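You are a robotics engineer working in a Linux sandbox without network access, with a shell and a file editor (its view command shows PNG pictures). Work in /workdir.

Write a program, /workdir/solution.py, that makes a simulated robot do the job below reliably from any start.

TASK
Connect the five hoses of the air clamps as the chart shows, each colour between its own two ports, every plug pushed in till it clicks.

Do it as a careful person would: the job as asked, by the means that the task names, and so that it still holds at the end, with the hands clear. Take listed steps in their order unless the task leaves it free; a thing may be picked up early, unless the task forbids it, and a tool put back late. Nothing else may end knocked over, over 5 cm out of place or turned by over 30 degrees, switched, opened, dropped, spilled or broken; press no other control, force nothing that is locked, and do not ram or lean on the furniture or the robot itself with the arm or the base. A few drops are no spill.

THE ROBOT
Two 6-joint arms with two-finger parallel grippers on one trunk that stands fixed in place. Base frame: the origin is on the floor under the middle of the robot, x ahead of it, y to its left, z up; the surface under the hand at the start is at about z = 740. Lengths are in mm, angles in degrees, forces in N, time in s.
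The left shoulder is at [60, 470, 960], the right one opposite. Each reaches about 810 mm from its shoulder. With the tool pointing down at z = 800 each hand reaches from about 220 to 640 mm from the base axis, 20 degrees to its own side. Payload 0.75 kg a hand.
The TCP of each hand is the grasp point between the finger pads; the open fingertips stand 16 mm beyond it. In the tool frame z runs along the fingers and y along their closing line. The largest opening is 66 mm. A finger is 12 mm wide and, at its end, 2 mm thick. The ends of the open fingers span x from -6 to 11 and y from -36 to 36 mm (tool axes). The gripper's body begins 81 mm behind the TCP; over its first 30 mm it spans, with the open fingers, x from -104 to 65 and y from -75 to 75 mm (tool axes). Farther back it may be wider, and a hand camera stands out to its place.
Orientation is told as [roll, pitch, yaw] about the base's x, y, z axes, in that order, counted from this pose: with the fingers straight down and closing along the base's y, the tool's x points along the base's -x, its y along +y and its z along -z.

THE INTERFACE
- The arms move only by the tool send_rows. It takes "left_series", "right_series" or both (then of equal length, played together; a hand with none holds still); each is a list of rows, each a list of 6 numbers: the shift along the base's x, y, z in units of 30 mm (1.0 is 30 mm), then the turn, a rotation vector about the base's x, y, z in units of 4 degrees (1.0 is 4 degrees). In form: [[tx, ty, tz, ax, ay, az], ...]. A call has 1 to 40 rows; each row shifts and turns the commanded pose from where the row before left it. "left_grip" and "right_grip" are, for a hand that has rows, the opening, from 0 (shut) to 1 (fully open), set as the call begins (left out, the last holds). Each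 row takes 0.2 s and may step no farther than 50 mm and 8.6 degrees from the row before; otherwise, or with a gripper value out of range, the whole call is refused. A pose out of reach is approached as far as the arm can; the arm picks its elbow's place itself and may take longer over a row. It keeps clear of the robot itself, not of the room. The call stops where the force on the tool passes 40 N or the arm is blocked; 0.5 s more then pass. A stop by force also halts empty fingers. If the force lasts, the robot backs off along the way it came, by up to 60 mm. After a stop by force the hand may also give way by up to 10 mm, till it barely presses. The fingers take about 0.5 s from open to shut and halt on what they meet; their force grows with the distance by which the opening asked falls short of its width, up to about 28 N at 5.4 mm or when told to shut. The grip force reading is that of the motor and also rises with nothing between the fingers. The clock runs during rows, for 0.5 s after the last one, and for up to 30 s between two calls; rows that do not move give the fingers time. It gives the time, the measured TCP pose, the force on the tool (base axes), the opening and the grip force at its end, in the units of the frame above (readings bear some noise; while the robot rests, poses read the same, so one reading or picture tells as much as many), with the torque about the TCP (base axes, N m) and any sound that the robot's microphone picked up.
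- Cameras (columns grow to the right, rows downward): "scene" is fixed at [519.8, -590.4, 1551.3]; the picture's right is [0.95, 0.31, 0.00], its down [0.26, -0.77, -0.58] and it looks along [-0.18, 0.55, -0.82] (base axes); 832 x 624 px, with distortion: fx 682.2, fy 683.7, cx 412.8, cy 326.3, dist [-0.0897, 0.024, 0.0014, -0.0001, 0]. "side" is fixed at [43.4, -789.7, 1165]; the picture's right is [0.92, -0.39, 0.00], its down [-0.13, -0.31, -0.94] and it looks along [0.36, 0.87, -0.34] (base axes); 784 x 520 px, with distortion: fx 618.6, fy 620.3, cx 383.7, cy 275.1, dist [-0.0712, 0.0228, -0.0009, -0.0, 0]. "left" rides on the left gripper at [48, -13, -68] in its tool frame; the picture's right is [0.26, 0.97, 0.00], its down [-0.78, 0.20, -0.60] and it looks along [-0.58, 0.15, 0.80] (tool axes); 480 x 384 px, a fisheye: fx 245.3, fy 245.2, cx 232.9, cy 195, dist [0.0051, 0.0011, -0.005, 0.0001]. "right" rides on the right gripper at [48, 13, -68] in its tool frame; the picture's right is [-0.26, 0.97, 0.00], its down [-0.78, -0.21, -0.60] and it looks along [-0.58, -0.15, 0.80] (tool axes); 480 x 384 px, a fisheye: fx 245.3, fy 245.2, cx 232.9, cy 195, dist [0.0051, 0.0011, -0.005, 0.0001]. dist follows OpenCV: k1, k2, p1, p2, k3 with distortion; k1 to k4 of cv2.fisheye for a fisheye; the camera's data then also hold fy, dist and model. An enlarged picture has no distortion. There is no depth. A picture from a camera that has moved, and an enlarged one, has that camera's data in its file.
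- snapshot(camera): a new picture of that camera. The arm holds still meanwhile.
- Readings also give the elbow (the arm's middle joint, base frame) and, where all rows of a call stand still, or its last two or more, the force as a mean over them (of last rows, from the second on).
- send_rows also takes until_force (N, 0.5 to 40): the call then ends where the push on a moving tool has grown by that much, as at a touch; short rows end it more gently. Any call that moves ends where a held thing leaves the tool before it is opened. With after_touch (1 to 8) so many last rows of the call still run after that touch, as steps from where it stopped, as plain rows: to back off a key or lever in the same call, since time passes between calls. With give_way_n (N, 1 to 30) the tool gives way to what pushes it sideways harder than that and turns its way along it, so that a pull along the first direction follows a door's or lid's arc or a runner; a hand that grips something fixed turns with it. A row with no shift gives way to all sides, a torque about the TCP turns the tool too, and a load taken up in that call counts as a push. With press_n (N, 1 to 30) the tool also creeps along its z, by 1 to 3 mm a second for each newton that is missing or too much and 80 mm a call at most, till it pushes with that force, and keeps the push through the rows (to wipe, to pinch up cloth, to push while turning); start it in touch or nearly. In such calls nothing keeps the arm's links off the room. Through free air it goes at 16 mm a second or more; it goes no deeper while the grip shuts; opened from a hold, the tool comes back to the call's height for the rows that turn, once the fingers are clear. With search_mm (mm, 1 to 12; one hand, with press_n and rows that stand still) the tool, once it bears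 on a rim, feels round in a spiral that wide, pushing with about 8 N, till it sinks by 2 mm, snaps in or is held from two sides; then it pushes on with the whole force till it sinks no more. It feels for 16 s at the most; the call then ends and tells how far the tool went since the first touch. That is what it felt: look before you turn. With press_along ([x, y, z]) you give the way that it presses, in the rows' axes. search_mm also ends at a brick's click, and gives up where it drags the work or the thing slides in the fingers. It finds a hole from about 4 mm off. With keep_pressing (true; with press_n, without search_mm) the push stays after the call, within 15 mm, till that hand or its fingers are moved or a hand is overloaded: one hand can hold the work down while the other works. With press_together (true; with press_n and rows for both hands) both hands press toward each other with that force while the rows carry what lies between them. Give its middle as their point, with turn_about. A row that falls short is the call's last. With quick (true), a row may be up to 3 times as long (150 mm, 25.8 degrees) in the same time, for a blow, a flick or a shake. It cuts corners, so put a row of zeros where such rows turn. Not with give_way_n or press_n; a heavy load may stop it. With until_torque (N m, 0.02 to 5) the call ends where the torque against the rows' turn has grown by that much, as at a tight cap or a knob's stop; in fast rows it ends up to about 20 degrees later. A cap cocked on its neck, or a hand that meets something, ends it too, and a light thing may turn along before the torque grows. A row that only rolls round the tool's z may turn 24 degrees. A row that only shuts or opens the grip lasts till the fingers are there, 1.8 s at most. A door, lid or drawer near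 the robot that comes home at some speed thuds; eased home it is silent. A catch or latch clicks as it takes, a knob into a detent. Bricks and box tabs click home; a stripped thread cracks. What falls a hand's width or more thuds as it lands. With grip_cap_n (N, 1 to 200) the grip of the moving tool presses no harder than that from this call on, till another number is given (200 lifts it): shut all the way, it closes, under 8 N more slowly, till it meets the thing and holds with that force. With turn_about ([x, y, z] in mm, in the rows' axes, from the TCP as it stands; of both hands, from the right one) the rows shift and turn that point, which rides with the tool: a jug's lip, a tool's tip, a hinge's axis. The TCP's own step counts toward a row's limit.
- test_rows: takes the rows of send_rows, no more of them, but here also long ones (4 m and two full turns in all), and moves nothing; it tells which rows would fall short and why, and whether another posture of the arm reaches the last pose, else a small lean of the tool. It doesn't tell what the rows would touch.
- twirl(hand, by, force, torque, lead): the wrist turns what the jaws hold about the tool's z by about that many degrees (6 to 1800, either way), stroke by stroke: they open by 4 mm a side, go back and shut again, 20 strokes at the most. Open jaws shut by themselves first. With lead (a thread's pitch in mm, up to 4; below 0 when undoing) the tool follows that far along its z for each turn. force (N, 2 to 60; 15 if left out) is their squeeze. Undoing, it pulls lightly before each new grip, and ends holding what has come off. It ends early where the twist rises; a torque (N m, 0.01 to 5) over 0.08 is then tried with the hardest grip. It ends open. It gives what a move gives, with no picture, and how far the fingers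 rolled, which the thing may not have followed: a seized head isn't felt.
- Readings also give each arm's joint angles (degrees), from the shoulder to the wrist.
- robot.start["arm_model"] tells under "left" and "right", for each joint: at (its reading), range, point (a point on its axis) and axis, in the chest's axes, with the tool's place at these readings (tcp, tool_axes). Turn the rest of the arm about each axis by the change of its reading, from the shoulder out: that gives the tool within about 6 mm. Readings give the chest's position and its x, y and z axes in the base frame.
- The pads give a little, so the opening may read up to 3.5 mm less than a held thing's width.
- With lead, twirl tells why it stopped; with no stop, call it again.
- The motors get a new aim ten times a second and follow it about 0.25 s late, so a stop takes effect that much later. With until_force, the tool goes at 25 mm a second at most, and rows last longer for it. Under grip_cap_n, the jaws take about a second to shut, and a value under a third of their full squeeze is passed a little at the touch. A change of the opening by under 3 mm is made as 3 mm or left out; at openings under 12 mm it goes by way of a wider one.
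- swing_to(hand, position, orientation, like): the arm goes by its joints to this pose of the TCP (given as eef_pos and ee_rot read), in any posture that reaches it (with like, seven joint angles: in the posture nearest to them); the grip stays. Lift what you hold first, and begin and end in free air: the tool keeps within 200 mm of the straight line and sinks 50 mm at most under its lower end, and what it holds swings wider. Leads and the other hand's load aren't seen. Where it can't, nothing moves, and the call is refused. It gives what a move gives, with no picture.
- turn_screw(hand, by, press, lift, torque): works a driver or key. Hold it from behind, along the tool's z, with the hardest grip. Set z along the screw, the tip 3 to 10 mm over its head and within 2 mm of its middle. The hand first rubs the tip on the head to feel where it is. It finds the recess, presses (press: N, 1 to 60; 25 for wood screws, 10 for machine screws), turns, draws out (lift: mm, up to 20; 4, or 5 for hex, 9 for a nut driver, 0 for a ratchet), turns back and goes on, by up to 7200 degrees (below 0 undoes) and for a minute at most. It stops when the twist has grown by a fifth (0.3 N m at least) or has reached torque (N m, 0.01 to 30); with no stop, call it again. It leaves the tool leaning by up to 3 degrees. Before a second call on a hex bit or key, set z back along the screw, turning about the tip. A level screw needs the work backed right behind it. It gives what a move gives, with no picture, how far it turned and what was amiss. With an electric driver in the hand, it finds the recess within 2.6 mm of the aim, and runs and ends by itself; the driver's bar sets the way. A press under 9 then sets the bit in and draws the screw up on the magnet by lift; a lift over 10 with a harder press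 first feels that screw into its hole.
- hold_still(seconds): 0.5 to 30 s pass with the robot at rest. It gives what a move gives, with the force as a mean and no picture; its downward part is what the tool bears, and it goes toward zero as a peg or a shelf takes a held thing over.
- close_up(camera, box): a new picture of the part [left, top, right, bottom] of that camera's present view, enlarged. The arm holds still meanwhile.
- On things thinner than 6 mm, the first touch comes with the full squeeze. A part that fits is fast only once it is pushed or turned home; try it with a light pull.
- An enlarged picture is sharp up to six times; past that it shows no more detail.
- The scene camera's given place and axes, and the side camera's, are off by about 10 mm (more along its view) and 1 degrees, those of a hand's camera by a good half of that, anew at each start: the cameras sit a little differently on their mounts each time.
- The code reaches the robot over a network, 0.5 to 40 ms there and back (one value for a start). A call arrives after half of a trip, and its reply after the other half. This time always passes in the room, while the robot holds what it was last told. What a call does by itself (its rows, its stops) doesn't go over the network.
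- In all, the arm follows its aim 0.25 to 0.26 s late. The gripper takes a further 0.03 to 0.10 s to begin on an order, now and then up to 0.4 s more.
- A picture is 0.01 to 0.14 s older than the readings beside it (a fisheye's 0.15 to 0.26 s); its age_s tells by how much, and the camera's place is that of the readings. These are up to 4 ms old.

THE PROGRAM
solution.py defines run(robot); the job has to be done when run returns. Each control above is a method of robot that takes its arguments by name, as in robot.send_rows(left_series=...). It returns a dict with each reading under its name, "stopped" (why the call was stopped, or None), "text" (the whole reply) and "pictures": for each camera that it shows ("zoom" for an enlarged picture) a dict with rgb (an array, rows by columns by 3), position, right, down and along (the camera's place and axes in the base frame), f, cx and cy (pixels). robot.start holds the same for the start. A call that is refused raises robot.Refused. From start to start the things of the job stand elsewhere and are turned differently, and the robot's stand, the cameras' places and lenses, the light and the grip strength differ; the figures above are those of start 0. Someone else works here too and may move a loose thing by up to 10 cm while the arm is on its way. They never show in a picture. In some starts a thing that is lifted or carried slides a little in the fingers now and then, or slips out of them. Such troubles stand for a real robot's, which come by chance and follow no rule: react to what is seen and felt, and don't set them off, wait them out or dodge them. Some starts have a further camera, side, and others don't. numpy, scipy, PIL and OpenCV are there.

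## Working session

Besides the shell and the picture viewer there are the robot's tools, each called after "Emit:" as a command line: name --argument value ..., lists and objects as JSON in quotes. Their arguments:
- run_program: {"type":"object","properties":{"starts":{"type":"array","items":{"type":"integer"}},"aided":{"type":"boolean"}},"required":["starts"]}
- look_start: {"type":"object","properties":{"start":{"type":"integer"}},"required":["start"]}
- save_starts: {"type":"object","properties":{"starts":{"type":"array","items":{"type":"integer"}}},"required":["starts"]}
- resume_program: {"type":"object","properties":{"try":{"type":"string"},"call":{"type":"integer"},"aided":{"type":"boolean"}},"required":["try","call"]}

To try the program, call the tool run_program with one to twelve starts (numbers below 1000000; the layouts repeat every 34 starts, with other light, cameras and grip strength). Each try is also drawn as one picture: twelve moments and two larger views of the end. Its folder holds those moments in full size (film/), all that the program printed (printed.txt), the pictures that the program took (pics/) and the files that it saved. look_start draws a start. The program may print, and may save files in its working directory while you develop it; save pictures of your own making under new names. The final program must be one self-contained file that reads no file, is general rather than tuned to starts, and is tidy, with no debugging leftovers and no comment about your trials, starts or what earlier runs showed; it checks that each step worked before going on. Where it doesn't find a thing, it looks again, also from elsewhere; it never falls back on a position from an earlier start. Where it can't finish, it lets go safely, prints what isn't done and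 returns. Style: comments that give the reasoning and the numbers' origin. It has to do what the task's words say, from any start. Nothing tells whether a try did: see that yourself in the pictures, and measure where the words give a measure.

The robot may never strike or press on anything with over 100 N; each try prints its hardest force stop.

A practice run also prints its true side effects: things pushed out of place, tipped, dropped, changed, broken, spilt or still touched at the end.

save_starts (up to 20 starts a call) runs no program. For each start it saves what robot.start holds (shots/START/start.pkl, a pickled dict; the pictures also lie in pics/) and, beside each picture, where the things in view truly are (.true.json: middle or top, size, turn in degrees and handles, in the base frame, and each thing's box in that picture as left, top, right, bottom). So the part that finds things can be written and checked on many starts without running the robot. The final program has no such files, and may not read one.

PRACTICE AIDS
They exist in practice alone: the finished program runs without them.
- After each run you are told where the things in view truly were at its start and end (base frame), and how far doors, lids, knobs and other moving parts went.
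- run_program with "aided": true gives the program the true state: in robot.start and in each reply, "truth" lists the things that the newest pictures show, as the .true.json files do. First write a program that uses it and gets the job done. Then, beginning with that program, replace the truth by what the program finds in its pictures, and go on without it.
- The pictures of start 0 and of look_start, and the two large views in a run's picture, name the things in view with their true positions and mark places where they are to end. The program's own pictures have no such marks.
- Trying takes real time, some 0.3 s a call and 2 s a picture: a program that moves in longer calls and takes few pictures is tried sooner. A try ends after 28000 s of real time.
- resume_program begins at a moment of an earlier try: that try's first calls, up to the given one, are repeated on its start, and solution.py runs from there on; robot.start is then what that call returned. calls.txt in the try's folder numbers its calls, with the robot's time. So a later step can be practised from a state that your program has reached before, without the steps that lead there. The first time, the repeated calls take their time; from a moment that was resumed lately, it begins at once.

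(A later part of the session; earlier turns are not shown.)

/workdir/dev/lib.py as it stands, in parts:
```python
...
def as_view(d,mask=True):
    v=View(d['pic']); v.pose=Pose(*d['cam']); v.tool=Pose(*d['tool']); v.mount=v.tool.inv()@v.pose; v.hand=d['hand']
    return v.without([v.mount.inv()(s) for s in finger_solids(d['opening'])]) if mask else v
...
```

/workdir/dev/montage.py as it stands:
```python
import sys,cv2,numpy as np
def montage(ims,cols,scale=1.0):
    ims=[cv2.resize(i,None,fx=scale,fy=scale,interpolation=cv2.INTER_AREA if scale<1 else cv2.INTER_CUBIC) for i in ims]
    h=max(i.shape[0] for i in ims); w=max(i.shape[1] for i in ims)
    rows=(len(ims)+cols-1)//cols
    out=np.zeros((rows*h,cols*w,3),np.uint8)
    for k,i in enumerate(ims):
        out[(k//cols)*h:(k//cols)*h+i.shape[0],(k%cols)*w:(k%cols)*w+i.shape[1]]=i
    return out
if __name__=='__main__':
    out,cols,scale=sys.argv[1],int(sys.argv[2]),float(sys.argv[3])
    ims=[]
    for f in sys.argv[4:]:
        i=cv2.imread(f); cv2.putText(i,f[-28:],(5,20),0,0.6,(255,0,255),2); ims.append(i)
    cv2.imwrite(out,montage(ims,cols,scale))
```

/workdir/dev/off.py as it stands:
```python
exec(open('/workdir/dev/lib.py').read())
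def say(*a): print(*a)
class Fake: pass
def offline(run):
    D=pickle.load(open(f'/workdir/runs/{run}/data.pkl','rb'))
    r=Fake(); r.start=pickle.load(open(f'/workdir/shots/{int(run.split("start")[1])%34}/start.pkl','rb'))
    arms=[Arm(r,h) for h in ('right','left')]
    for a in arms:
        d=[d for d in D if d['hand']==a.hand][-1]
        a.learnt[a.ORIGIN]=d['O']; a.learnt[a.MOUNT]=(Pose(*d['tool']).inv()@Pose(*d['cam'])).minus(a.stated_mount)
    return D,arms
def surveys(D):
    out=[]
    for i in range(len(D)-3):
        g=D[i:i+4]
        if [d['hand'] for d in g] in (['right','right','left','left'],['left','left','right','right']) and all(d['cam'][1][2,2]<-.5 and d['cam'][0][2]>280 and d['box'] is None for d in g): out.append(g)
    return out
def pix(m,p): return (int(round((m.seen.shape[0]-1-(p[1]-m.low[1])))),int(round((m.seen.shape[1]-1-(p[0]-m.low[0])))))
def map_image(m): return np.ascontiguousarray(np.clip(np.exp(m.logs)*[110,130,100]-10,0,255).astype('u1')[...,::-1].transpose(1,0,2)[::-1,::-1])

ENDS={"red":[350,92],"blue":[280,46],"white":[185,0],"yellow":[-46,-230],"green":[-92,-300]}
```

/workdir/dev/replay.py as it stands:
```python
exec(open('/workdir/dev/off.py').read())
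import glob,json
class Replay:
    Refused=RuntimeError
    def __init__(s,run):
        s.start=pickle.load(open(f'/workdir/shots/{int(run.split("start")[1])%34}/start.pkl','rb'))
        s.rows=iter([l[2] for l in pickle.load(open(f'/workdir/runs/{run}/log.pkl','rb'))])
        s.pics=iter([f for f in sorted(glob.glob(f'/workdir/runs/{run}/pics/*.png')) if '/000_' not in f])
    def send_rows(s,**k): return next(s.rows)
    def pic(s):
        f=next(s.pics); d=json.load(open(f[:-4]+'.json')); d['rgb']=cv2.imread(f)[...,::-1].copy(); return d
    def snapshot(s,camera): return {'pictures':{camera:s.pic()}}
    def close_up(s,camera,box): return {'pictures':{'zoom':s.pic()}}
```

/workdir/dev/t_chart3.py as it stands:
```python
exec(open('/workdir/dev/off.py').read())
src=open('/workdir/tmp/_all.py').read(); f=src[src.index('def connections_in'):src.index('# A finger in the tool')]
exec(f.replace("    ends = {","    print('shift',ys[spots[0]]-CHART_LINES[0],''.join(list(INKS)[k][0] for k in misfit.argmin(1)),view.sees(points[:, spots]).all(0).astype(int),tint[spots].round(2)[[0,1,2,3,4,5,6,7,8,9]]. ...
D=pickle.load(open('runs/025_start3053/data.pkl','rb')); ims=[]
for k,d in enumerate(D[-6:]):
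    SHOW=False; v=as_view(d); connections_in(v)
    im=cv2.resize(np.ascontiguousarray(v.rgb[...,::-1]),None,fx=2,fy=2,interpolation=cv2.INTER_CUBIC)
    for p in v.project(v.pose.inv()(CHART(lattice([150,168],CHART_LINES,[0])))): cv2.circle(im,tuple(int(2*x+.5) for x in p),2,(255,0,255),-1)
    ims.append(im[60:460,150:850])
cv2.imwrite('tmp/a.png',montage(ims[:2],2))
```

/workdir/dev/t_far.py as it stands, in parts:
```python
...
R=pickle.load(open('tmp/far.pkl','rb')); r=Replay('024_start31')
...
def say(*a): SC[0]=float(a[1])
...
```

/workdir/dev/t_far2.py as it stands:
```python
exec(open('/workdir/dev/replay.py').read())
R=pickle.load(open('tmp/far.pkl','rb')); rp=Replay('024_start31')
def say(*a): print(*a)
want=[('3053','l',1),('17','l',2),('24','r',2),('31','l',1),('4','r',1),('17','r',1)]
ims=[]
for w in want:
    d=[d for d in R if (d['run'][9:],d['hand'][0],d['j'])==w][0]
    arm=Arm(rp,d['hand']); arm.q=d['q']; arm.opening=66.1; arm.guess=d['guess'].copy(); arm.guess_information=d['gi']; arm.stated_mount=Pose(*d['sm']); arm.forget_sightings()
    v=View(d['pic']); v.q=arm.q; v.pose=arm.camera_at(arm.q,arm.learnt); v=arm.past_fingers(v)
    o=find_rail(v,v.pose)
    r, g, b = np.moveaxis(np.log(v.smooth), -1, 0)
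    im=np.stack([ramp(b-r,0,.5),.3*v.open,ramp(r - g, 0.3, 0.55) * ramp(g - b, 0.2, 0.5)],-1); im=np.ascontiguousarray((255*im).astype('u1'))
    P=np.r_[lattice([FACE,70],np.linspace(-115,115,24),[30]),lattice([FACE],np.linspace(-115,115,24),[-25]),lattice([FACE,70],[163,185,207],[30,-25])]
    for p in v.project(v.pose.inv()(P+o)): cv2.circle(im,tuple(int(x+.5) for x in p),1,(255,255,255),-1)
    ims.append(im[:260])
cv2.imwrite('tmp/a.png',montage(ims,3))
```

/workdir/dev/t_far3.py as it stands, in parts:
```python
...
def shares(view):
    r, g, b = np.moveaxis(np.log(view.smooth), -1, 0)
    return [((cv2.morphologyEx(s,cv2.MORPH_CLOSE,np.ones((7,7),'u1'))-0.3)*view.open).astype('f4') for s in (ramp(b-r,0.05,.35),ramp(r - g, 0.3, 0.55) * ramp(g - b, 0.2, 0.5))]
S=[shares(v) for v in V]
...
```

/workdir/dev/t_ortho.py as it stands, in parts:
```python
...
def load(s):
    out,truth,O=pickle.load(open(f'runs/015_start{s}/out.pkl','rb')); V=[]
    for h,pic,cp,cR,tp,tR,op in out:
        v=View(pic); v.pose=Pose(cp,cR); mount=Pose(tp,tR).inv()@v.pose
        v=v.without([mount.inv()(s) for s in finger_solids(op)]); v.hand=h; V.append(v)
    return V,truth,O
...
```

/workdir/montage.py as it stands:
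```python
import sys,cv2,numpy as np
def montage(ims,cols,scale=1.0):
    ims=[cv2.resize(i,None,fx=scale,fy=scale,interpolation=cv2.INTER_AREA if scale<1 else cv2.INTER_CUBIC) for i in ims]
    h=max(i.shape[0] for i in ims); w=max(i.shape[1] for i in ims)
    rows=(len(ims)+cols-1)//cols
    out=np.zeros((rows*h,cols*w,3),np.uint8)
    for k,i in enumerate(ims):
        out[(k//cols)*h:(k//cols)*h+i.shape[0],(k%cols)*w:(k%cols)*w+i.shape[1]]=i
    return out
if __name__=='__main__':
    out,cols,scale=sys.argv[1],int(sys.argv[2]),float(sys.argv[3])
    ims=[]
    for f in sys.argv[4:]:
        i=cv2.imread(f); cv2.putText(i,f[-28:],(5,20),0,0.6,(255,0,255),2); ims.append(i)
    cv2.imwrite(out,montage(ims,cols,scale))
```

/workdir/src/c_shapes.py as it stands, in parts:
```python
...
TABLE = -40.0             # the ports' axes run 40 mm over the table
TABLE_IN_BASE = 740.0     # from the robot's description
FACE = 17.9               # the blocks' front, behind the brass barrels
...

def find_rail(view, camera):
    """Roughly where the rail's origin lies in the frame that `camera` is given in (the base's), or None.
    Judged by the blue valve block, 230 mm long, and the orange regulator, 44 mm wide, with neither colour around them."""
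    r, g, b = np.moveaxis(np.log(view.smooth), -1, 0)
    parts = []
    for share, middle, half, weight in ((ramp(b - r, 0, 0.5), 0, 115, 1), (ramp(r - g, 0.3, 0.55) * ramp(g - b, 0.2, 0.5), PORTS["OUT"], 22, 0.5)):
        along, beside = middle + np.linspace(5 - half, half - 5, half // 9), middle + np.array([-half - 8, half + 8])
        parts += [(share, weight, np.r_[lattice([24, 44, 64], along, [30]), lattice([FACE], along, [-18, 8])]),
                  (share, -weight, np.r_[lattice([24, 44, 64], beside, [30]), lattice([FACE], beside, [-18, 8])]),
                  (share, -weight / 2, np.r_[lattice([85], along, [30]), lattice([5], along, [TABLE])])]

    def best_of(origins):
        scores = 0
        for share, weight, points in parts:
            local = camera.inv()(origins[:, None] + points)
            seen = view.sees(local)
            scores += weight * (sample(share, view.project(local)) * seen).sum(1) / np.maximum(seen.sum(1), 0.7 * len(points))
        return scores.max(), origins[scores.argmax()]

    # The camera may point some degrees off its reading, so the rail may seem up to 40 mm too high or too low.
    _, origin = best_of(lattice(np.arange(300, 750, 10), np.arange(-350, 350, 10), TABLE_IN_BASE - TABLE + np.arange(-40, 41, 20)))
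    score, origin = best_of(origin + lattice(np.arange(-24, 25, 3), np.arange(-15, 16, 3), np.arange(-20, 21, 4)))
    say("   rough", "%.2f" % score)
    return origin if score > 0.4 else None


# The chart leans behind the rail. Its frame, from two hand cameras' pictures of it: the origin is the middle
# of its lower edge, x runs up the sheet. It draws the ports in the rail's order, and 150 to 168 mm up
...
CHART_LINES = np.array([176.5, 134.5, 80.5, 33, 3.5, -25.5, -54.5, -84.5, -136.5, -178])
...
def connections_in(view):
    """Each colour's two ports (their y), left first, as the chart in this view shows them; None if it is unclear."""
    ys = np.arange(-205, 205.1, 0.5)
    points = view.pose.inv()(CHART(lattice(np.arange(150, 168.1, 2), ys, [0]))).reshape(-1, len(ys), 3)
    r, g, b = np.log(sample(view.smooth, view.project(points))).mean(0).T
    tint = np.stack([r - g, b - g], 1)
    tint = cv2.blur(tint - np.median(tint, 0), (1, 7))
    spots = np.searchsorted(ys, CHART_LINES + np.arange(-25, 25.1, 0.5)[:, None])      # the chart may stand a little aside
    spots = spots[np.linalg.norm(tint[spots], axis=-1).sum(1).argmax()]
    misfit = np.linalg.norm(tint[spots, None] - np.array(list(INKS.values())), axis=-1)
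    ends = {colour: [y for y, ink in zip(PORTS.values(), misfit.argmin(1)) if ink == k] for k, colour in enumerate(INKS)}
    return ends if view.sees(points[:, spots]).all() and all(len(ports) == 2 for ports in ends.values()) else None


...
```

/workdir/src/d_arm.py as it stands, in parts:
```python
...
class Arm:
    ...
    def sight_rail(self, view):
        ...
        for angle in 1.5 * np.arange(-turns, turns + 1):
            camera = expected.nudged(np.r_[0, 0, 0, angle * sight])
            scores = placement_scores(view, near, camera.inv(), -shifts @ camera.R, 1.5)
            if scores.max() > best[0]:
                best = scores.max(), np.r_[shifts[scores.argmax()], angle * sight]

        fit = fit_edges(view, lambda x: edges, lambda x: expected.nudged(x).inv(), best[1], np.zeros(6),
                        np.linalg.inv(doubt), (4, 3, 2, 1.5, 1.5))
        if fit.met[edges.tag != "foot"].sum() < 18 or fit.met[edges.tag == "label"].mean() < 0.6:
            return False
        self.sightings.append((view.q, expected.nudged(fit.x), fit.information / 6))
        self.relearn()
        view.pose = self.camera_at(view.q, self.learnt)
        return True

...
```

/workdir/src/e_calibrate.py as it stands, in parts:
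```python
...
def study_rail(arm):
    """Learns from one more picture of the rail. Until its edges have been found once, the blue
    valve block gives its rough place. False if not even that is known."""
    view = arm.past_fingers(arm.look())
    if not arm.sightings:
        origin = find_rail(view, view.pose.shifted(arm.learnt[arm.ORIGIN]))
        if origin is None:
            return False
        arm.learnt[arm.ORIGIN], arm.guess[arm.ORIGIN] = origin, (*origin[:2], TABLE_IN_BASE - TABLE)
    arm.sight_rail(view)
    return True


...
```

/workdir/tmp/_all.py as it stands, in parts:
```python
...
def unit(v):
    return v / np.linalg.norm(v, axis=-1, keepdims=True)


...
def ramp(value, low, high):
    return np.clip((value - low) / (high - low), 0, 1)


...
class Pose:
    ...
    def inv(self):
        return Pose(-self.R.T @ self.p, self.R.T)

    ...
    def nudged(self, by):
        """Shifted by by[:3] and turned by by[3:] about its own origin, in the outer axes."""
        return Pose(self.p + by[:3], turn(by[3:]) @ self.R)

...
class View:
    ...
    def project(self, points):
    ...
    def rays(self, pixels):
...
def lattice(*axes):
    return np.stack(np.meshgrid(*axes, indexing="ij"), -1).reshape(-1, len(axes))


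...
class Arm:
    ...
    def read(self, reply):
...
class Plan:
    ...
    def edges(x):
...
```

```bash
cd /workdir && python - <<'E'
s=open('src/c_shapes.py').read()
a=s.index("def find_rail"); b=s.index("# The chart leans")
s=s[:a]+'''VALVE_BLOCK = lattice([FACE, 75], np.linspace(-113, 113, 5), [-19, 30])
REGULATOR = lattice([FACE, 57], [163, 207], [-19, 30])


def find_rail(view, camera):
    """Roughly where the rail's origin lies in the frame that `camera` is given in (the base's), or None.
    The silhouettes of the blue valve block and the orange regulator are laid over those colours."""
    r, g, b = np.moveaxis(np.log(view.smooth), -1, 0)
    blue, orange = (cv2.morphologyEx(share, cv2.MORPH_CLOSE, np.ones((7, 7), np.uint8)) * view.open
                    for share in (ramp(b - r, 0.05, 0.35), ramp(r - g, 0.3, 0.55) * ramp(g - b, 0.2, 0.5)))
    gains = [share - 0.35 * view.open for share in (blue, orange)]

    def overlap(x):      # x: the origin, and by how much the camera is turned about its line of sight to it
        local, total = camera.nudged(np.r_[-x[:3], x[3] * unit(x[:3] - camera.p)]).inv(), 0
        for corners, gain in zip((VALVE_BLOCK, REGULATOR), gains):
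            mask = np.zeros_like(view.open)
            cv2.fillConvexPoly(mask, cv2.convexHull(view.project(local(corners)).round().astype(np.int32)), 1)
            total += cv2.mean(gain, mask)[0] * cv2.countNonZero(mask)
        return total

    # The densest blue is somewhere along the block, since a hose is far thinner.
    row, column = np.unravel_index(cv2.GaussianBlur(blue, (0, 0), 12).argmax(), blue.shape)
    ray = camera.R @ view.rays([column, row])
    spot = camera.p + ray * (TABLE_IN_BASE - TABLE + 10 - camera.p[2]) / min(ray[2], -0.1) - [40, 0, 10]
    x = max(np.r_[spot, 0] + lattice([-15, 0, 15], np.arange(-110, 111, 10), [0], [0]), key=overlap)
    for step in (12, 12, 12, 8, 8, 8, 4, 4, 4, 2, 2, 2):
        x = max(x + step * lattice(*[[0, -1, 1]] * 3, [0, -0.25, 0.25]), key=overlap)
    say("   rough", "%.2f" % overlap(x), x)
    return x[:3] if overlap(x) > 400 and abs(x[2] + TABLE - TABLE_IN_BASE) < 60 else None


'''+s[b:]
open('src/c_shapes.py','w').write(s)
E
time python dev/t_far.py 2>&1 | tail
```

```text
1 68 none 0 rough |err| 50/90/100 [[6.0, 10.0, 7.0], [15.0, 27.0, 21.0], [48.0, 38.0, 30.0]] sighted 65 label met [0.67 0.73 0.81 0.82 0.83 0.85] origin err [14. 15. 16. 23.]
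2 68 none 0 rough |err| 50/90/100 [[4.0, 7.0, 8.0], [11.0, 16.0, 14.0], [59.0, 29.0, 28.0]] sighted 65 label met [0.71 0.73 0.77 0.77 0.78 0.81] origin err [20. 20. 23. 23.]
[('12', 'l', 2, [34.0, -9.0, 14.0]), ('4', 'r', 1, [29.0, -27.0, -10.0]), ('17', 'r', 1, [4.0, -27.0, -30.0]), ('17', 'l', 1, [48.0, 11.0, 0.0]), ('17', 'l', 2, [59.0, 17.0, 4.0]), ('24', 'r', 2, [-6.0, 29.0, 22.0])]
scores [1182.16 1338.8  1598.95 1721.43 1761.31 1985.46 2547.61 4030.27]
real	2m32.695s
user	4m28.650s
sys	0m15.140s
```

```bash
cd /workdir && python - <<'E'
s=open('dev/t_far2.py').read()
s=s.replace("want=[('3053','l',1),('17','l',2),('24','r',2),('31','l',1),('4','r',1),('17','r',1)]","want=[('12','l',2),('17','l',2),('24','r',2),('17','l',1),('4','r',1),('17','r',1)]")
s=s.replace("ramp(b-r,0,.5)","ramp(b-r,0.05,.35)")
a=s.index("    P=np.r_"); b=s.index("    for p in")
s=s[:a]+"    P=np.r_[VALVE_BLOCK,REGULATOR]\n"+s[b:]
s=s.replace("for x in p),1,","for x in p),2,")
open('dev/t_far2.py','w').write(s)
E
python dev/t_far2.py
```

```text
   rough 1918.63 [537.33 -43.88 794.    -1.  ]
   rough 1338.80 [611.53  81.67 784.    -3.  ]
   rough 1598.95 [546.91  94.18 802.     7.5 ]
   rough 1721.43 [601.39  76.23 780.    -4.  ]
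   rough 1182.16 [581.56  38.11 770.     1.5 ]
   rough 1761.31 [557.08  37.82 750.    -0.5 ]
```

View /workdir/tmp/a.png

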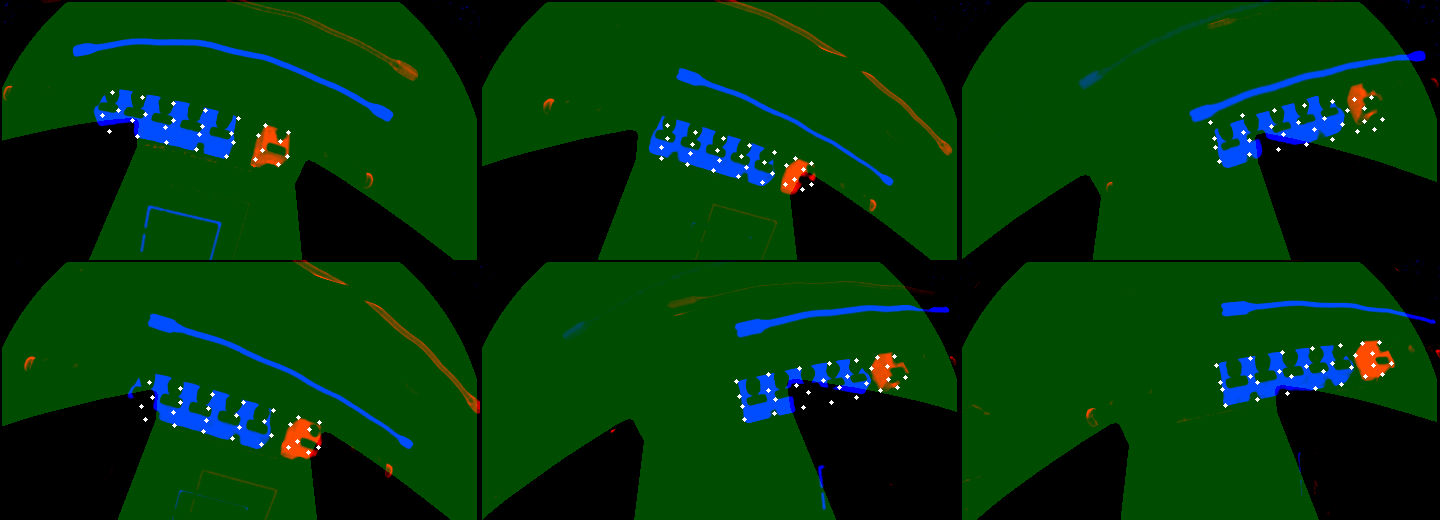

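```bash
cd /workdir && python - <<'E'
s=open('src/c_shapes.py').read()
s=s.replace('''    for step in (12, 12, 12, 8, 8, 8, 4, 4, 4, 2, 2, 2):
        x = max(x + step * lattice(*[[0, -1, 1]] * 3, [0, -0.25, 0.25]), key=overlap)
''','''    ways = np.r_[np.c_[[camera.R[:, 0], camera.R[:, 1], 2 * unit(x[:3] - camera.p)], np.zeros(3)], [[0, 0, 0, 0.25]]]
    for step in (12, 12, 8, 8, 8, 4, 4, 4, 2, 2):
        x = max(x + step * lattice(*[[0, -1, 1]] * 4) @ ways, key=overlap)
''')
s=s.replace("    return x[:3] if overlap(x) > 400","    # From 500 mm away the two still cover 1000 px. A camera that points askew makes the rail seem too high or too low.\n    return x[:3] if overlap(x) > 400")
open('src/c_shapes.py','w').write(s)
s=open('src/d_arm.py').read()
s=s.replace('''        if fit.met[edges.tag != "foot"].sum() < 18 or fit.met[edges.tag == "label"].mean() < 0.6:
''','''        # The first fits could be a port or two off and still meet three labels of four, so they need more proof.
        if fit.met[edges.tag != "foot"].sum() < 18 or fit.met[edges.tag == "label"].mean() < (0.8 if len(self.sightings) < 4 else 0.6):
''')
open('src/d_arm.py','w').write(s)
s=open('src/e_calibrate.py').read()
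s=s.replace('''Until its edges have been found once, the blue
    valve block gives its rough place.''','''Until its edges have been found once, its
    colours give its rough place.''')
open('src/e_calibrate.py','w').write(s)
E
time python dev/t_far.py 2>&1 | tail
```

```text
1 68 none 0 rough |err| 50/90/100 [[7.0, 9.0, 7.0], [13.0, 26.0, 21.0], [27.0, 36.0, 28.0]] sighted 66 label met [0.81 0.82 0.83 0.85 0.87 0.88] origin err [14. 14. 19. 21.]
2 68 none 0 rough |err| 50/90/100 [[3.0, 7.0, 8.0], [13.0, 16.0, 16.0], [40.0, 27.0, 28.0]] sighted 59 label met [0.81 0.86 0.87 0.88 0.88 0.88] origin err [18. 20. 20. 23.]
[('12', 'l', 2, [40.0, -7.0, 12.0]), ('4', 'r', 1, [23.0, -28.0, -7.0]), ('17', 'l', 2, [21.0, 2.0, 19.0]), ('24', 'r', 1, [-20.0, 30.0, 6.0]), ('24', 'r', 2, [-13.0, 27.0, 25.0]), ('28', 'r', 2, [7.0, -13.0, -6.0]), ('29', 'r', 2, [25.0, -22.0, -15.0]), ('1017', 'l', 2, [5.0, -13.0, -1.0]), ('116', 'l', 2, [2.0, -1.0, -3.0]), ('2034', 'r', 2, [5.0, -9.0, -6.0]), ('65', 'l', 2, [2.0, -11.0, -1.0])]
scores [1184.95 1474.92 1605.16 1739.9  1760.51 1982.22 2545.33 4029.97]
real	2m3.448s
user	3m44.031s
sys	0m12.010s
```

```bash
cd /workdir && cat dev/t_chart3.py | wc; python dev/t_chart3.py 2>&1 | tail; cat dev/maps.py dev/sum.py dev/tr.py | cut -c1-250
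```

```text
     10      47     886
shift 3.5 wwwygwwwww [1 1 1 1 1 1 1 1 1 1] 
shift -5.5 wwwrbwygyg [1 1 1 1 1 1 1 1 1 1] 
shift 5.0 wwwygwwwww [1 1 1 1 1 1 1 1 1 1] 
shift -5.5 wwwrbwygyg [1 1 1 1 1 1 1 1 1 1] 
shift 3.0 wwwygwwwww [1 1 1 1 1 1 1 1 1 1] 
shift -5.5 wbwrbwygyg [1 1 1 1 1 1 1 1 1 1] 
import sys,glob,cv2
from montage import montage
run=sys.argv[1]; sel=[int(a) for a in sys.argv[2:]]
F=sorted(glob.glob(f'/workdir/runs/{run}/map*.jpg')); F=[F[k] for k in sel] if sel else F
k=.48 if len(F)>8 else .7
cv2.imwrite('/workdir/tmp/a.png',montage([cv2.resize(cv2.imread(f),None,fx=k,fy=k,interpolation=cv2.INTER_AREA) for f in F],3 if len(F)>8 else 2))
import sys,glob,re
for d in sorted(glob.glob(f'/workdir/runs/{sys.argv[1]}_start*'),key=lambda d:int(d.split('start')[1])):
    L=open(d+'/dev.txt').read().split('\n'); out=[]
    for l in L:
        w=l.split()
        if not w: continue
        if w[0]=='DRAG': out.append(f'd:{w[1][0]}{w[2]}{w[4][0]}')
        elif w[0]=='RESULT': out.append(f"{w[1][0]}{w[w.index('force')+1]}{'' if w[-1]=='True' else 'X'}")
        elif w[0]=='shove': out.append('^')
        elif w[0]=='TROUBLE': out.append('['+' '.join(w[2:])+']')
        elif w[0]=='GAPS': out.append('g'+','.join(re.findall(r'(?:float64\(|: )(-?[\d.]+|inf)',l)))
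        elif w[0]=='sight' and w[2]=='False': out.append('nosight')
        elif w[0]=='held' and float(w[-2])<=.5: out.append('fit'+w[-2])
    print(d.split('start')[1],':',' '.join(out))
import sys,glob,re,numpy as np
for d in sorted(glob.glob(f'/workdir/runs/{sys.argv[1]}_start*'),key=lambda d:int(d.split('start')[1])):
    L=open(d+'/dev.txt').read().split('\n'); act=''; notes=[]; m=''; n=0
    for l in L:
        w=l.split()
        if not w: continue
        if w[0]=='MAP': m=w[1]; notes=[]; act=''
        if w[0] in('DRAG','CONNECT'): act=re.sub(r'\s+',' ',re.sub(r'(\d)\.\d*',r'\1',l))
        if w[0]=='at': notes.append('at'+str(np.array(l[l.index('[')+1:l.index(']')].split(),float)[:3].round().astype(int)))
        if w[0]=='opening': notes.append('o'+w[1])
        if w[0]=='hover' and 'cover' in w and float(w[-2])>.05: notes.append('cover'+w[-2])
        if w[0]=='stage': notes.append(w[2]+('!' if w[-1]!='None' else '')); last=l
        if w[0]=='TROUBLE' and n<int(sys.argv[2]): n+=1; print(d.split('start')[1],'m'+m,act,' '.join(notes),'=>',' '.join(w[2:5]),re.sub(r'\s+',' ',last[last.index('['):last.index(']')+1]) if 'caught' in l else '')
```

View /workdir/tmp/a.png

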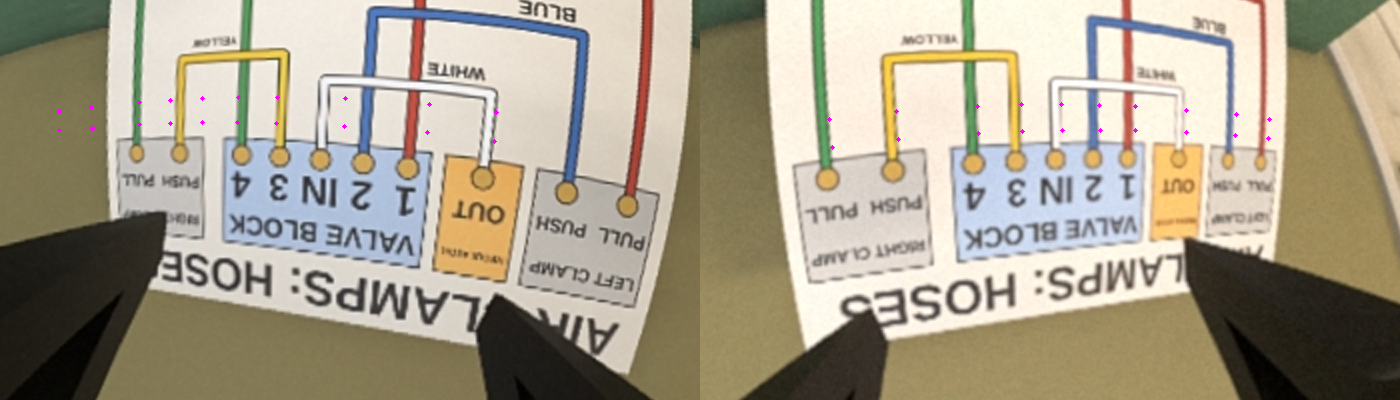

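```bash
cd /workdir && python - <<'E'
s=open('src/c_shapes.py').read()
s=s.replace('''    ys = np.arange(-205, 205.1, 0.5)
''','''    ys = np.arange(-215, 215.1, 0.5)
''')
s=s.replace('''    spots = np.searchsorted(ys, CHART_LINES + np.arange(-25, 25.1, 0.5)[:, None])      # the chart may stand a little aside
''','''    # The chart may stand a little aside, nearer or farther.
    spots = np.searchsorted(ys, lattice(np.arange(0.95, 1.051, 0.005), np.arange(-25, 25.1, 0.5)) @ [CHART_LINES, np.ones(10)])
''')
open('src/c_shapes.py','w').write(s)
E
python dev/t_chart3.py | tail -6; cat > dev/t_chart2.py <<'E'
exec(open('/workdir/dev/off.py').read())
out=[]
for r in sorted(glob.glob('runs/02[2345]_start*')):
    D=pickle.load(open(r+'/data.pkl','rb'))
    d=[d for d in D if d['line']==0][-1]
    e=connections_in(as_view(d)); out.append((r.split('start')[1],e==ENDS))
print(len(out),[o for o in out if not o[1]])
E
python dev/t_chart2.py; python dev/tr.py 025 30 | grep -v '^\(65\|2034\)' | cut -c1-260
```

```text
shift -4.0 wwwygwywww [1 1 1 1 1 1 1 1 1 1] 
shift -8.0 rbwrbwygyg [1 1 1 1 1 1 1 1 1 1] 
shift -2.0 wwwygwywww [1 1 1 1 1 1 1 1 1 1] 
shift -11.0 wwwrbwygyg [1 1 1 1 1 1 1 1 1 1] 
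shift -5.0 wwwygwywww [1 1 1 1 1 1 1 1 1 1] 
shift -7.5 rbwrbwygyg [1 1 1 1 1 1 1 1 1 1] 
30 [('31', False)]
116 m16 DRAG yellow 0 left hose [-112 7] -> [-75 -87] lean 0 0 cost 5 at[1 1 2] o7.0 5.6 2.7 28.0 => hose caught on [-16.2 30.4 4.3]
116 m17 DRAG yellow 0 left hose [-94 -8] -> [-60 -87] lean 0 -15 cost 6 at[ 1 -1  2] o5.1 4.3 5.3 20.4 => hose caught on [-15.9 23.9 5. ]
116 m21   => yellow hose cannot 
116 m22   => yellow hose cannot 
116 m23 DRAG yellow 1 left hose [-226 3] -> [-75 141] lean 0 0 cost 14  => yellow hose is 
116 m24   => yellow hose cannot 
116 m25   => yellow hose cannot 
116 m26 DRAG yellow 1 left hose [-200 3] -> [-75 141] lean 0 0 cost 14  => yellow hose is 
116 m27   => yellow hose cannot 
116 m28   => yellow hose cannot 
116 m29 CONNECT green -92 right [-176 -42] 115 pitch 20 lean 0 cost 1 at[-1  0  0] o15.8 11.3 13.7! => hose caught on [-2.2 -3.5 -4. ]
116 m30 CONNECT green -92 right [-178 -34] 109 pitch 20 lean 0 cost 1 cover0.53 => is no room 
116 m34 DRAG yellow 1 right hose [-232 -51] -> [ -90 -231] lean 0 0 cost 5 at[1 2 6] o4.1 0.8 3.6 1.5 18.0 => hose caught on [ 6.9 13.6 -6.8]
116 m35 DRAG yellow 1 right hose [-235 -83] -> [ -75 -243] lean 0 0 cost 5 at[ 0 -1  2] o2.0 => fingers missed the 
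116 m36 DRAG yellow 1 right hose [-211 -93] -> [ -60 -231] lean 0 0 cost 7 at[0 1 6] o0.0 => fingers missed the 
116 m37 DRAG yellow 1 right hose [-237 -78 ] -> [ -75 -243] lean 0 0 cost 10 at[1 1 2] o3.2 1.8 0.9 4.8 38.1 => hose caught on [-8.1 10.9 -1.4]
116 m38 DRAG yellow 1 right hose [-224 -114] -> [ -60 -255] lean 0 0 cost 6 at[0 0 2] o1.7 => fingers missed the 
116 m39 DRAG yellow 1 right hose [-201 -121 ] -> [ -60 -231] lean 0 0 cost 9 at[0 2 2] o0.0 => fingers missed the 
116 m40 DRAG yellow 1 left hose [-175 -126] -> [-60 141] lean 0 0 cost 12 at[ 1 -2 10] o3.7 22.2 => hose caught on [ 8.6 -18.1 -4.5]
116 m41 DRAG yellow 1 right hose [-231 -108] -> [ -75 -255] lean 0 0 cost 10 at[-1 -1  2] o2.2 2.2 3.0 12.4 49.9 => hose caught on [-7.6 19. -2.5]
116 m42 DRAG yellow 1 left hose [-205 -140] -> [-105 81] lean 0 0 cost 9 at[ 0 -3  2] o0.0 => fingers missed the 
116 m43 DRAG yellow 1 left hose [-186 -137] -> [-75 141] lean 0 0 cost 11 at[ 1 -2  4] o0.0 => fingers missed the 
116 m44 DRAG yellow 1 left hose [-158 -146] -> [-60 129] lean -15 0 cost 13 at[ 0 -3  3] o0.0 => fingers missed the 
116 m46 DRAG yellow 1 right hose [-218 -180] -> [ -60 -243] lean 0 0 cost 7 at[2 0 2] o1.9 => fingers missed the 
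116 m47 DRAG yellow 1 right hose [-202 -180] -> [ -60 -207] lean 0 0 cost 10 at[0 1 2] o0.2 => fingers missed the 
1017 m2 DRAG yellow 0 right plug [-165 -304] -> [-105 -507] lean 0 0 cost 4  => yellow plug is 
1017 m13 CONNECT white 185 left [-150 245] 98 pitch 20 lean 0 cost 1  => white plug is 
```

```bash
cd /workdir && python dev/sum.py 025 | sed 's/ g[-0-9.]*,[-0-9.]*//g' | cut -c1-250 | head -3; python dev/maps.py 025_start116 0 3 6 15 16 17 18 19 20 21 29 34
```

```text
31 : d:g0h d:y0p d:w0h d:b0h l18 ^ l16 l18 r18 l16 r16 r18 r18 r16 r16
65 : d:g0h d:y0p d:w0h d:b0h l16 l8X ^ l16 l16 r18 l22 r18 r20 ^ r26 r18 r18
116 : d:g0p d:y0p d:w0h d:b0h l20 d:r1h l20 fit0.46 l24 l20 l16 ^ r18 d:y0h d:y0h [hose caught on something] d:y0h [hose caught on something] r8X ^ r20X g5.0 g5.0 l22 g0.5 d:y1h d:y1h [yellow hose cannot be reached] [yellow hose cannot be reached] d:
```

View /workdir/tmp/a.png

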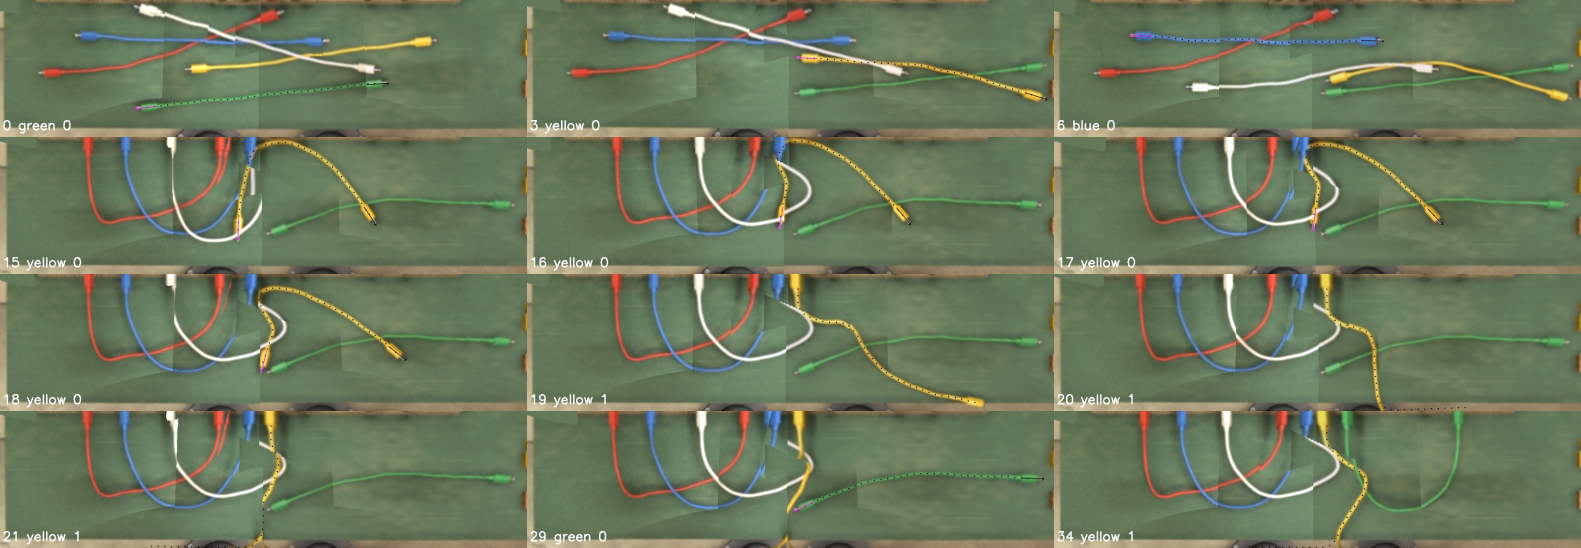

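```bash
cd /workdir && python dev/maps.py 025_start116 3 4 5 6 12 13 14 15; grep -n 'MAP\|DRAG\|CONNECT' runs/025_start116/dev.txt | sed -n '1,48p' | cut -c1-150 | sed 's/  */ /g'
```

```text
2:MAP 0 green 0 [[-205.0, 247.0], [-155.0, -253.0]] calls 44
3:DRAG green 0 right plug [-155.81 -235. ] -> [-120. -507.] lean 0 0 cost 3.9
13:MAP 1 green 0 [[-175.0, -26.0], [-118.0, -531.0]] calls 69
14:MAP 2 yellow 0 [[-122.0, 144.0], [-65.0, -357.0]] calls 69
15:DRAG yellow 0 right plug [ -66.67 -339.29] -> [-180. -507.] lean 0 0 cost 3.3
24:MAP 3 yellow 0 [[-101.0, -30.0], [-184.0, -528.0]] calls 93
25:MAP 4 white 0 [[-1.0, 246.0], [-131.0, -238.0]] calls 93
26:DRAG white 0 left hose [-23.59 157.69] -> [-165. 153.] lean -15 15 cost 3.8
34:MAP 5 white 0 [[-162.0, 254.0], [-125.0, -244.0]] calls 116
35:MAP 6 blue 0 [[-55.0, 371.0], [-66.0, -130.0]] calls 116
36:DRAG blue 0 left hose [-65.2 212.63] -> [-120. 153.] lean 0 0 cost 4.1
44:MAP 7 blue 0 [[-72.0, 305.0], [-54.0, -177.0]] calls 138
45:MAP 8 red 0 [[-132.0, 448.0], [-10.0, -38.0]] calls 138
46:CONNECT red 350 left [-131.16 430.06] 93 pitch 10 lean 0 cost 0.5
68:MAP 9 red 1 [None, [-10.0, -25.0]] calls 178
69:DRAG red 1 left hose [-126.79 266.16] -> [-150. 393.] lean 0 0 cost 4.8
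77:MAP 10 red 1 [None, [-97.0, 116.0]] calls 201
78:CONNECT red 92 left [-108.11 130.77] -53 pitch 10 lean 0 cost 1.4
98:MAP 11 blue 0 [[-93.0, 252.0], [-75.0, -234.0]] calls 238
99:CONNECT blue 280 left [-86.3 235.42] 112 pitch 20 lean 0 cost 0.2
122:MAP 12 blue 1 [None, [-100.0, -111.0]] calls 279
123:CONNECT blue 46 left [-105.18 -94.2 ] -72 pitch 20 lean 0 cost 1.1
144:MAP 13 white 0 [[-173.0, 254.0], [-126.0, -243.0]] calls 318
145:CONNECT white 185 left [-171.29 236.51] 96 pitch 20 lean 0 cost 0.5
164:MAP 14 white 1 [None, [-125.0, -216.0]] calls 355
165:CONNECT white 0 right [-125.41 -198.5 ] -89 pitch 30 lean 0 cost 3.0
187:MAP 15 yellow 0 [[-181.0, 46.0], [-152.0, -233.0]] calls 395
188:DRAG yellow 0 left hose [-124.06 42.86] -> [-60. -51.] lean 0 0 cost 5.7
196:MAP 16 yellow 0 [[-156.0, 14.0], [-152.0, -248.0]] calls 418
197:DRAG yellow 0 left hose [-112.73 7.15] -> [-75. -87.] lean 0 0 cost 5.1
205:MAP 17 yellow 0 [[-162.0, 1.0], [-153.0, -258.0]] calls 441
206:DRAG yellow 0 left hose [-94.38 -8.51] -> [-60. -87.] lean 0 -15 cost 6.2
214:MAP 18 yellow 0 [[-172.0, -5.0], [-151.0, -292.0]] calls 464
215:CONNECT yellow -46 right [-154.33 -9.61] 165 pitch 20 lean -15 cost 3.6
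262:MAP 19 yellow 1 [None, None] calls 545
263:DRAG yellow 1 right hose [-236.96 -342.93] -> [-165. -315.] lean 0 0 cost 3.7
270:MAP 20 yellow 1 [None, None] calls 565
271:DRAG yellow 1 left hose [-228.56 -131.29] -> [-90. 9.] lean 15 -15 cost 10.5
280:MAP 21 yellow 1 [None, None] calls 589
282:MAP 22 yellow 1 [None, None] calls 597
284:MAP 23 yellow 1 [None, None] calls 605
285:DRAG yellow 1 left hose [-226.19 3.07] -> [-75. 141.] lean 0 0 cost 14.4
288:MAP 24 yellow 1 [None, None] calls 618
290:MAP 25 yellow 1 [None, None] calls 626
292:MAP 26 yellow 1 [None, None] calls 634
293:DRAG yellow 1 left hose [-200.27 3.31] -> [-75. 141.] lean 0 0 cost 14.9
296:MAP 27 yellow 1 [None, None] calls 648
298:MAP 28 yellow 1 [None, None] calls 656
```

View /workdir/tmp/a.png

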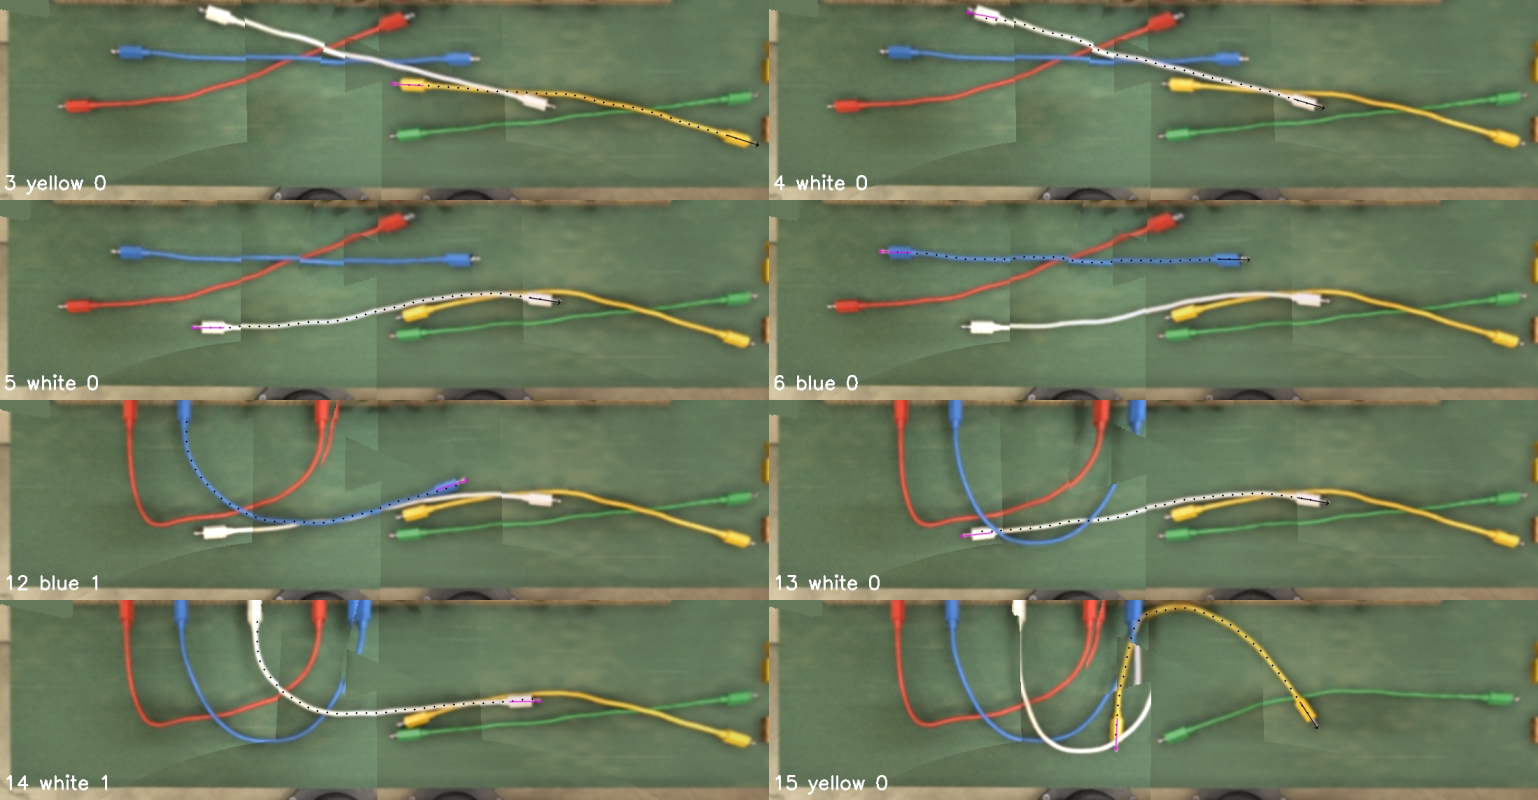

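```bash
cd /workdir && sed -n '164,186p' runs/025_start116/dev.txt | cut -c1-170 | sed 's/  */ /g'; cat > dev/pics.py <<'E'
import sys,pickle,cv2,numpy as np
from montage import montage
D=pickle.load(open(f'/workdir/runs/{sys.argv[1]}/data.pkl','rb')); a,b=map(int,sys.argv[2:4]); ims=[]
for d in D:
    if a<=d['line']<=b and (len(sys.argv)>4 or d['cam'][0][2]<250):
        im=np.ascontiguousarray(d['pic']['rgb'][::-1,::-1,::-1]); im=cv2.resize(im,(600,480),interpolation=cv2.INTER_CUBIC); cv2.putText(im,str(d['line']),(5,25),0,.8,(255,255,255),2); ims.append(im)
cv2.imwrite('/workdir/tmp/a.png',montage(ims[:9],3)); print(len(ims))
E
python dev/pics.py 025_start116 165 185
```

```text
MAP 14 white 1 [None, [-125.0, -216.0]] calls 355
CONNECT white 0 right [-125.41 -198.5 ] -89 pitch 30 lean 0 cost 3.0
 hover [18.26 -1.88 0. ] cover 0.17 -18
 at [-0.52 0.84 2.29 0.38 -0.22 -0.15]
 opening 16.0
 stage lag 2.2 [ 2.6 4.9 -5.3] 16.0 None
 stage lag 3.2 [ -5.6 -11.4 1.6] 16.0 None
 stage lag 3.3 [ 5.4 13.7 -4.3] 16.0 None
 stage lag 2.3 [ 5.5 13.4 -4.7] 16.0 None
 stage lag 1.7 [ -6.9 -11. 1.7] 16.0 None
 held 0.78 [-3.28 -0.01 1.33 -2.77 3.03 -0.34] 0.64 16.0
 near [-4.46 2.24 -0.13]
 push 0 [ 0.09 -1.89 -0.94] F[ -8.7 -12.1 2.1] M[ 0.1 -0.03 0. ] o16.0
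 push 0 [2.61 0.05 0.16] F[-10.6 -13.4 3.6] M[ 0.05 -0.07 -0.08] o16.0
 push 0 [ 3.45 0.76 -1.35] F[-12.8 -17.3 5.1] M[ 0.06 -0.1 -0.12] o16.0
 push 4 [ 6.25 0.48 -1.47] F[-14.6 -15.4 4.6] M[ 0.01 0.03 -0.09] o16.0
 push 4 [ 7.06 0.58 -1.73] F[-17.3 -18.3 4.8] M[ 0.11 0. -0.12] o16.0
 push 8 [ 8.21 0.4 -2.07] F[-24.6 -21.2 6.4] M[ 0.09 0.01 -0.09] o16.0
 push 12 [ 8.48 0.17 -2.2 ] F[-21.3 -11.3 4.9] M[-0.31 0.4 -0.26] o16.0
 push 16 [ 9.19 -0.03 -2.16] F[-28.1 -15.7 6.2] M[-0.16 0.57 -0.16] o16.0
 push 18 [ 9.06 0.86 -2.07] F[-1.2 -1.8 2.5] M[ 0.09 -0.09 0. ] o16.0 ## stops so far: 1 ## stopped in row 3 (right hand): the arm was blocked; the commanded pose i
 shove [12.83 0.27 0.13] F[ 2.4 2.7 -0.9] M[ 0.17 -0.07 0.01] o15.8 ## heard: snap ## stops so far: 2 ## stopped in row 4 (right hand): the arm was blocked; the com
 RESULT right [0 0 0] force 18 clicked True
2
```

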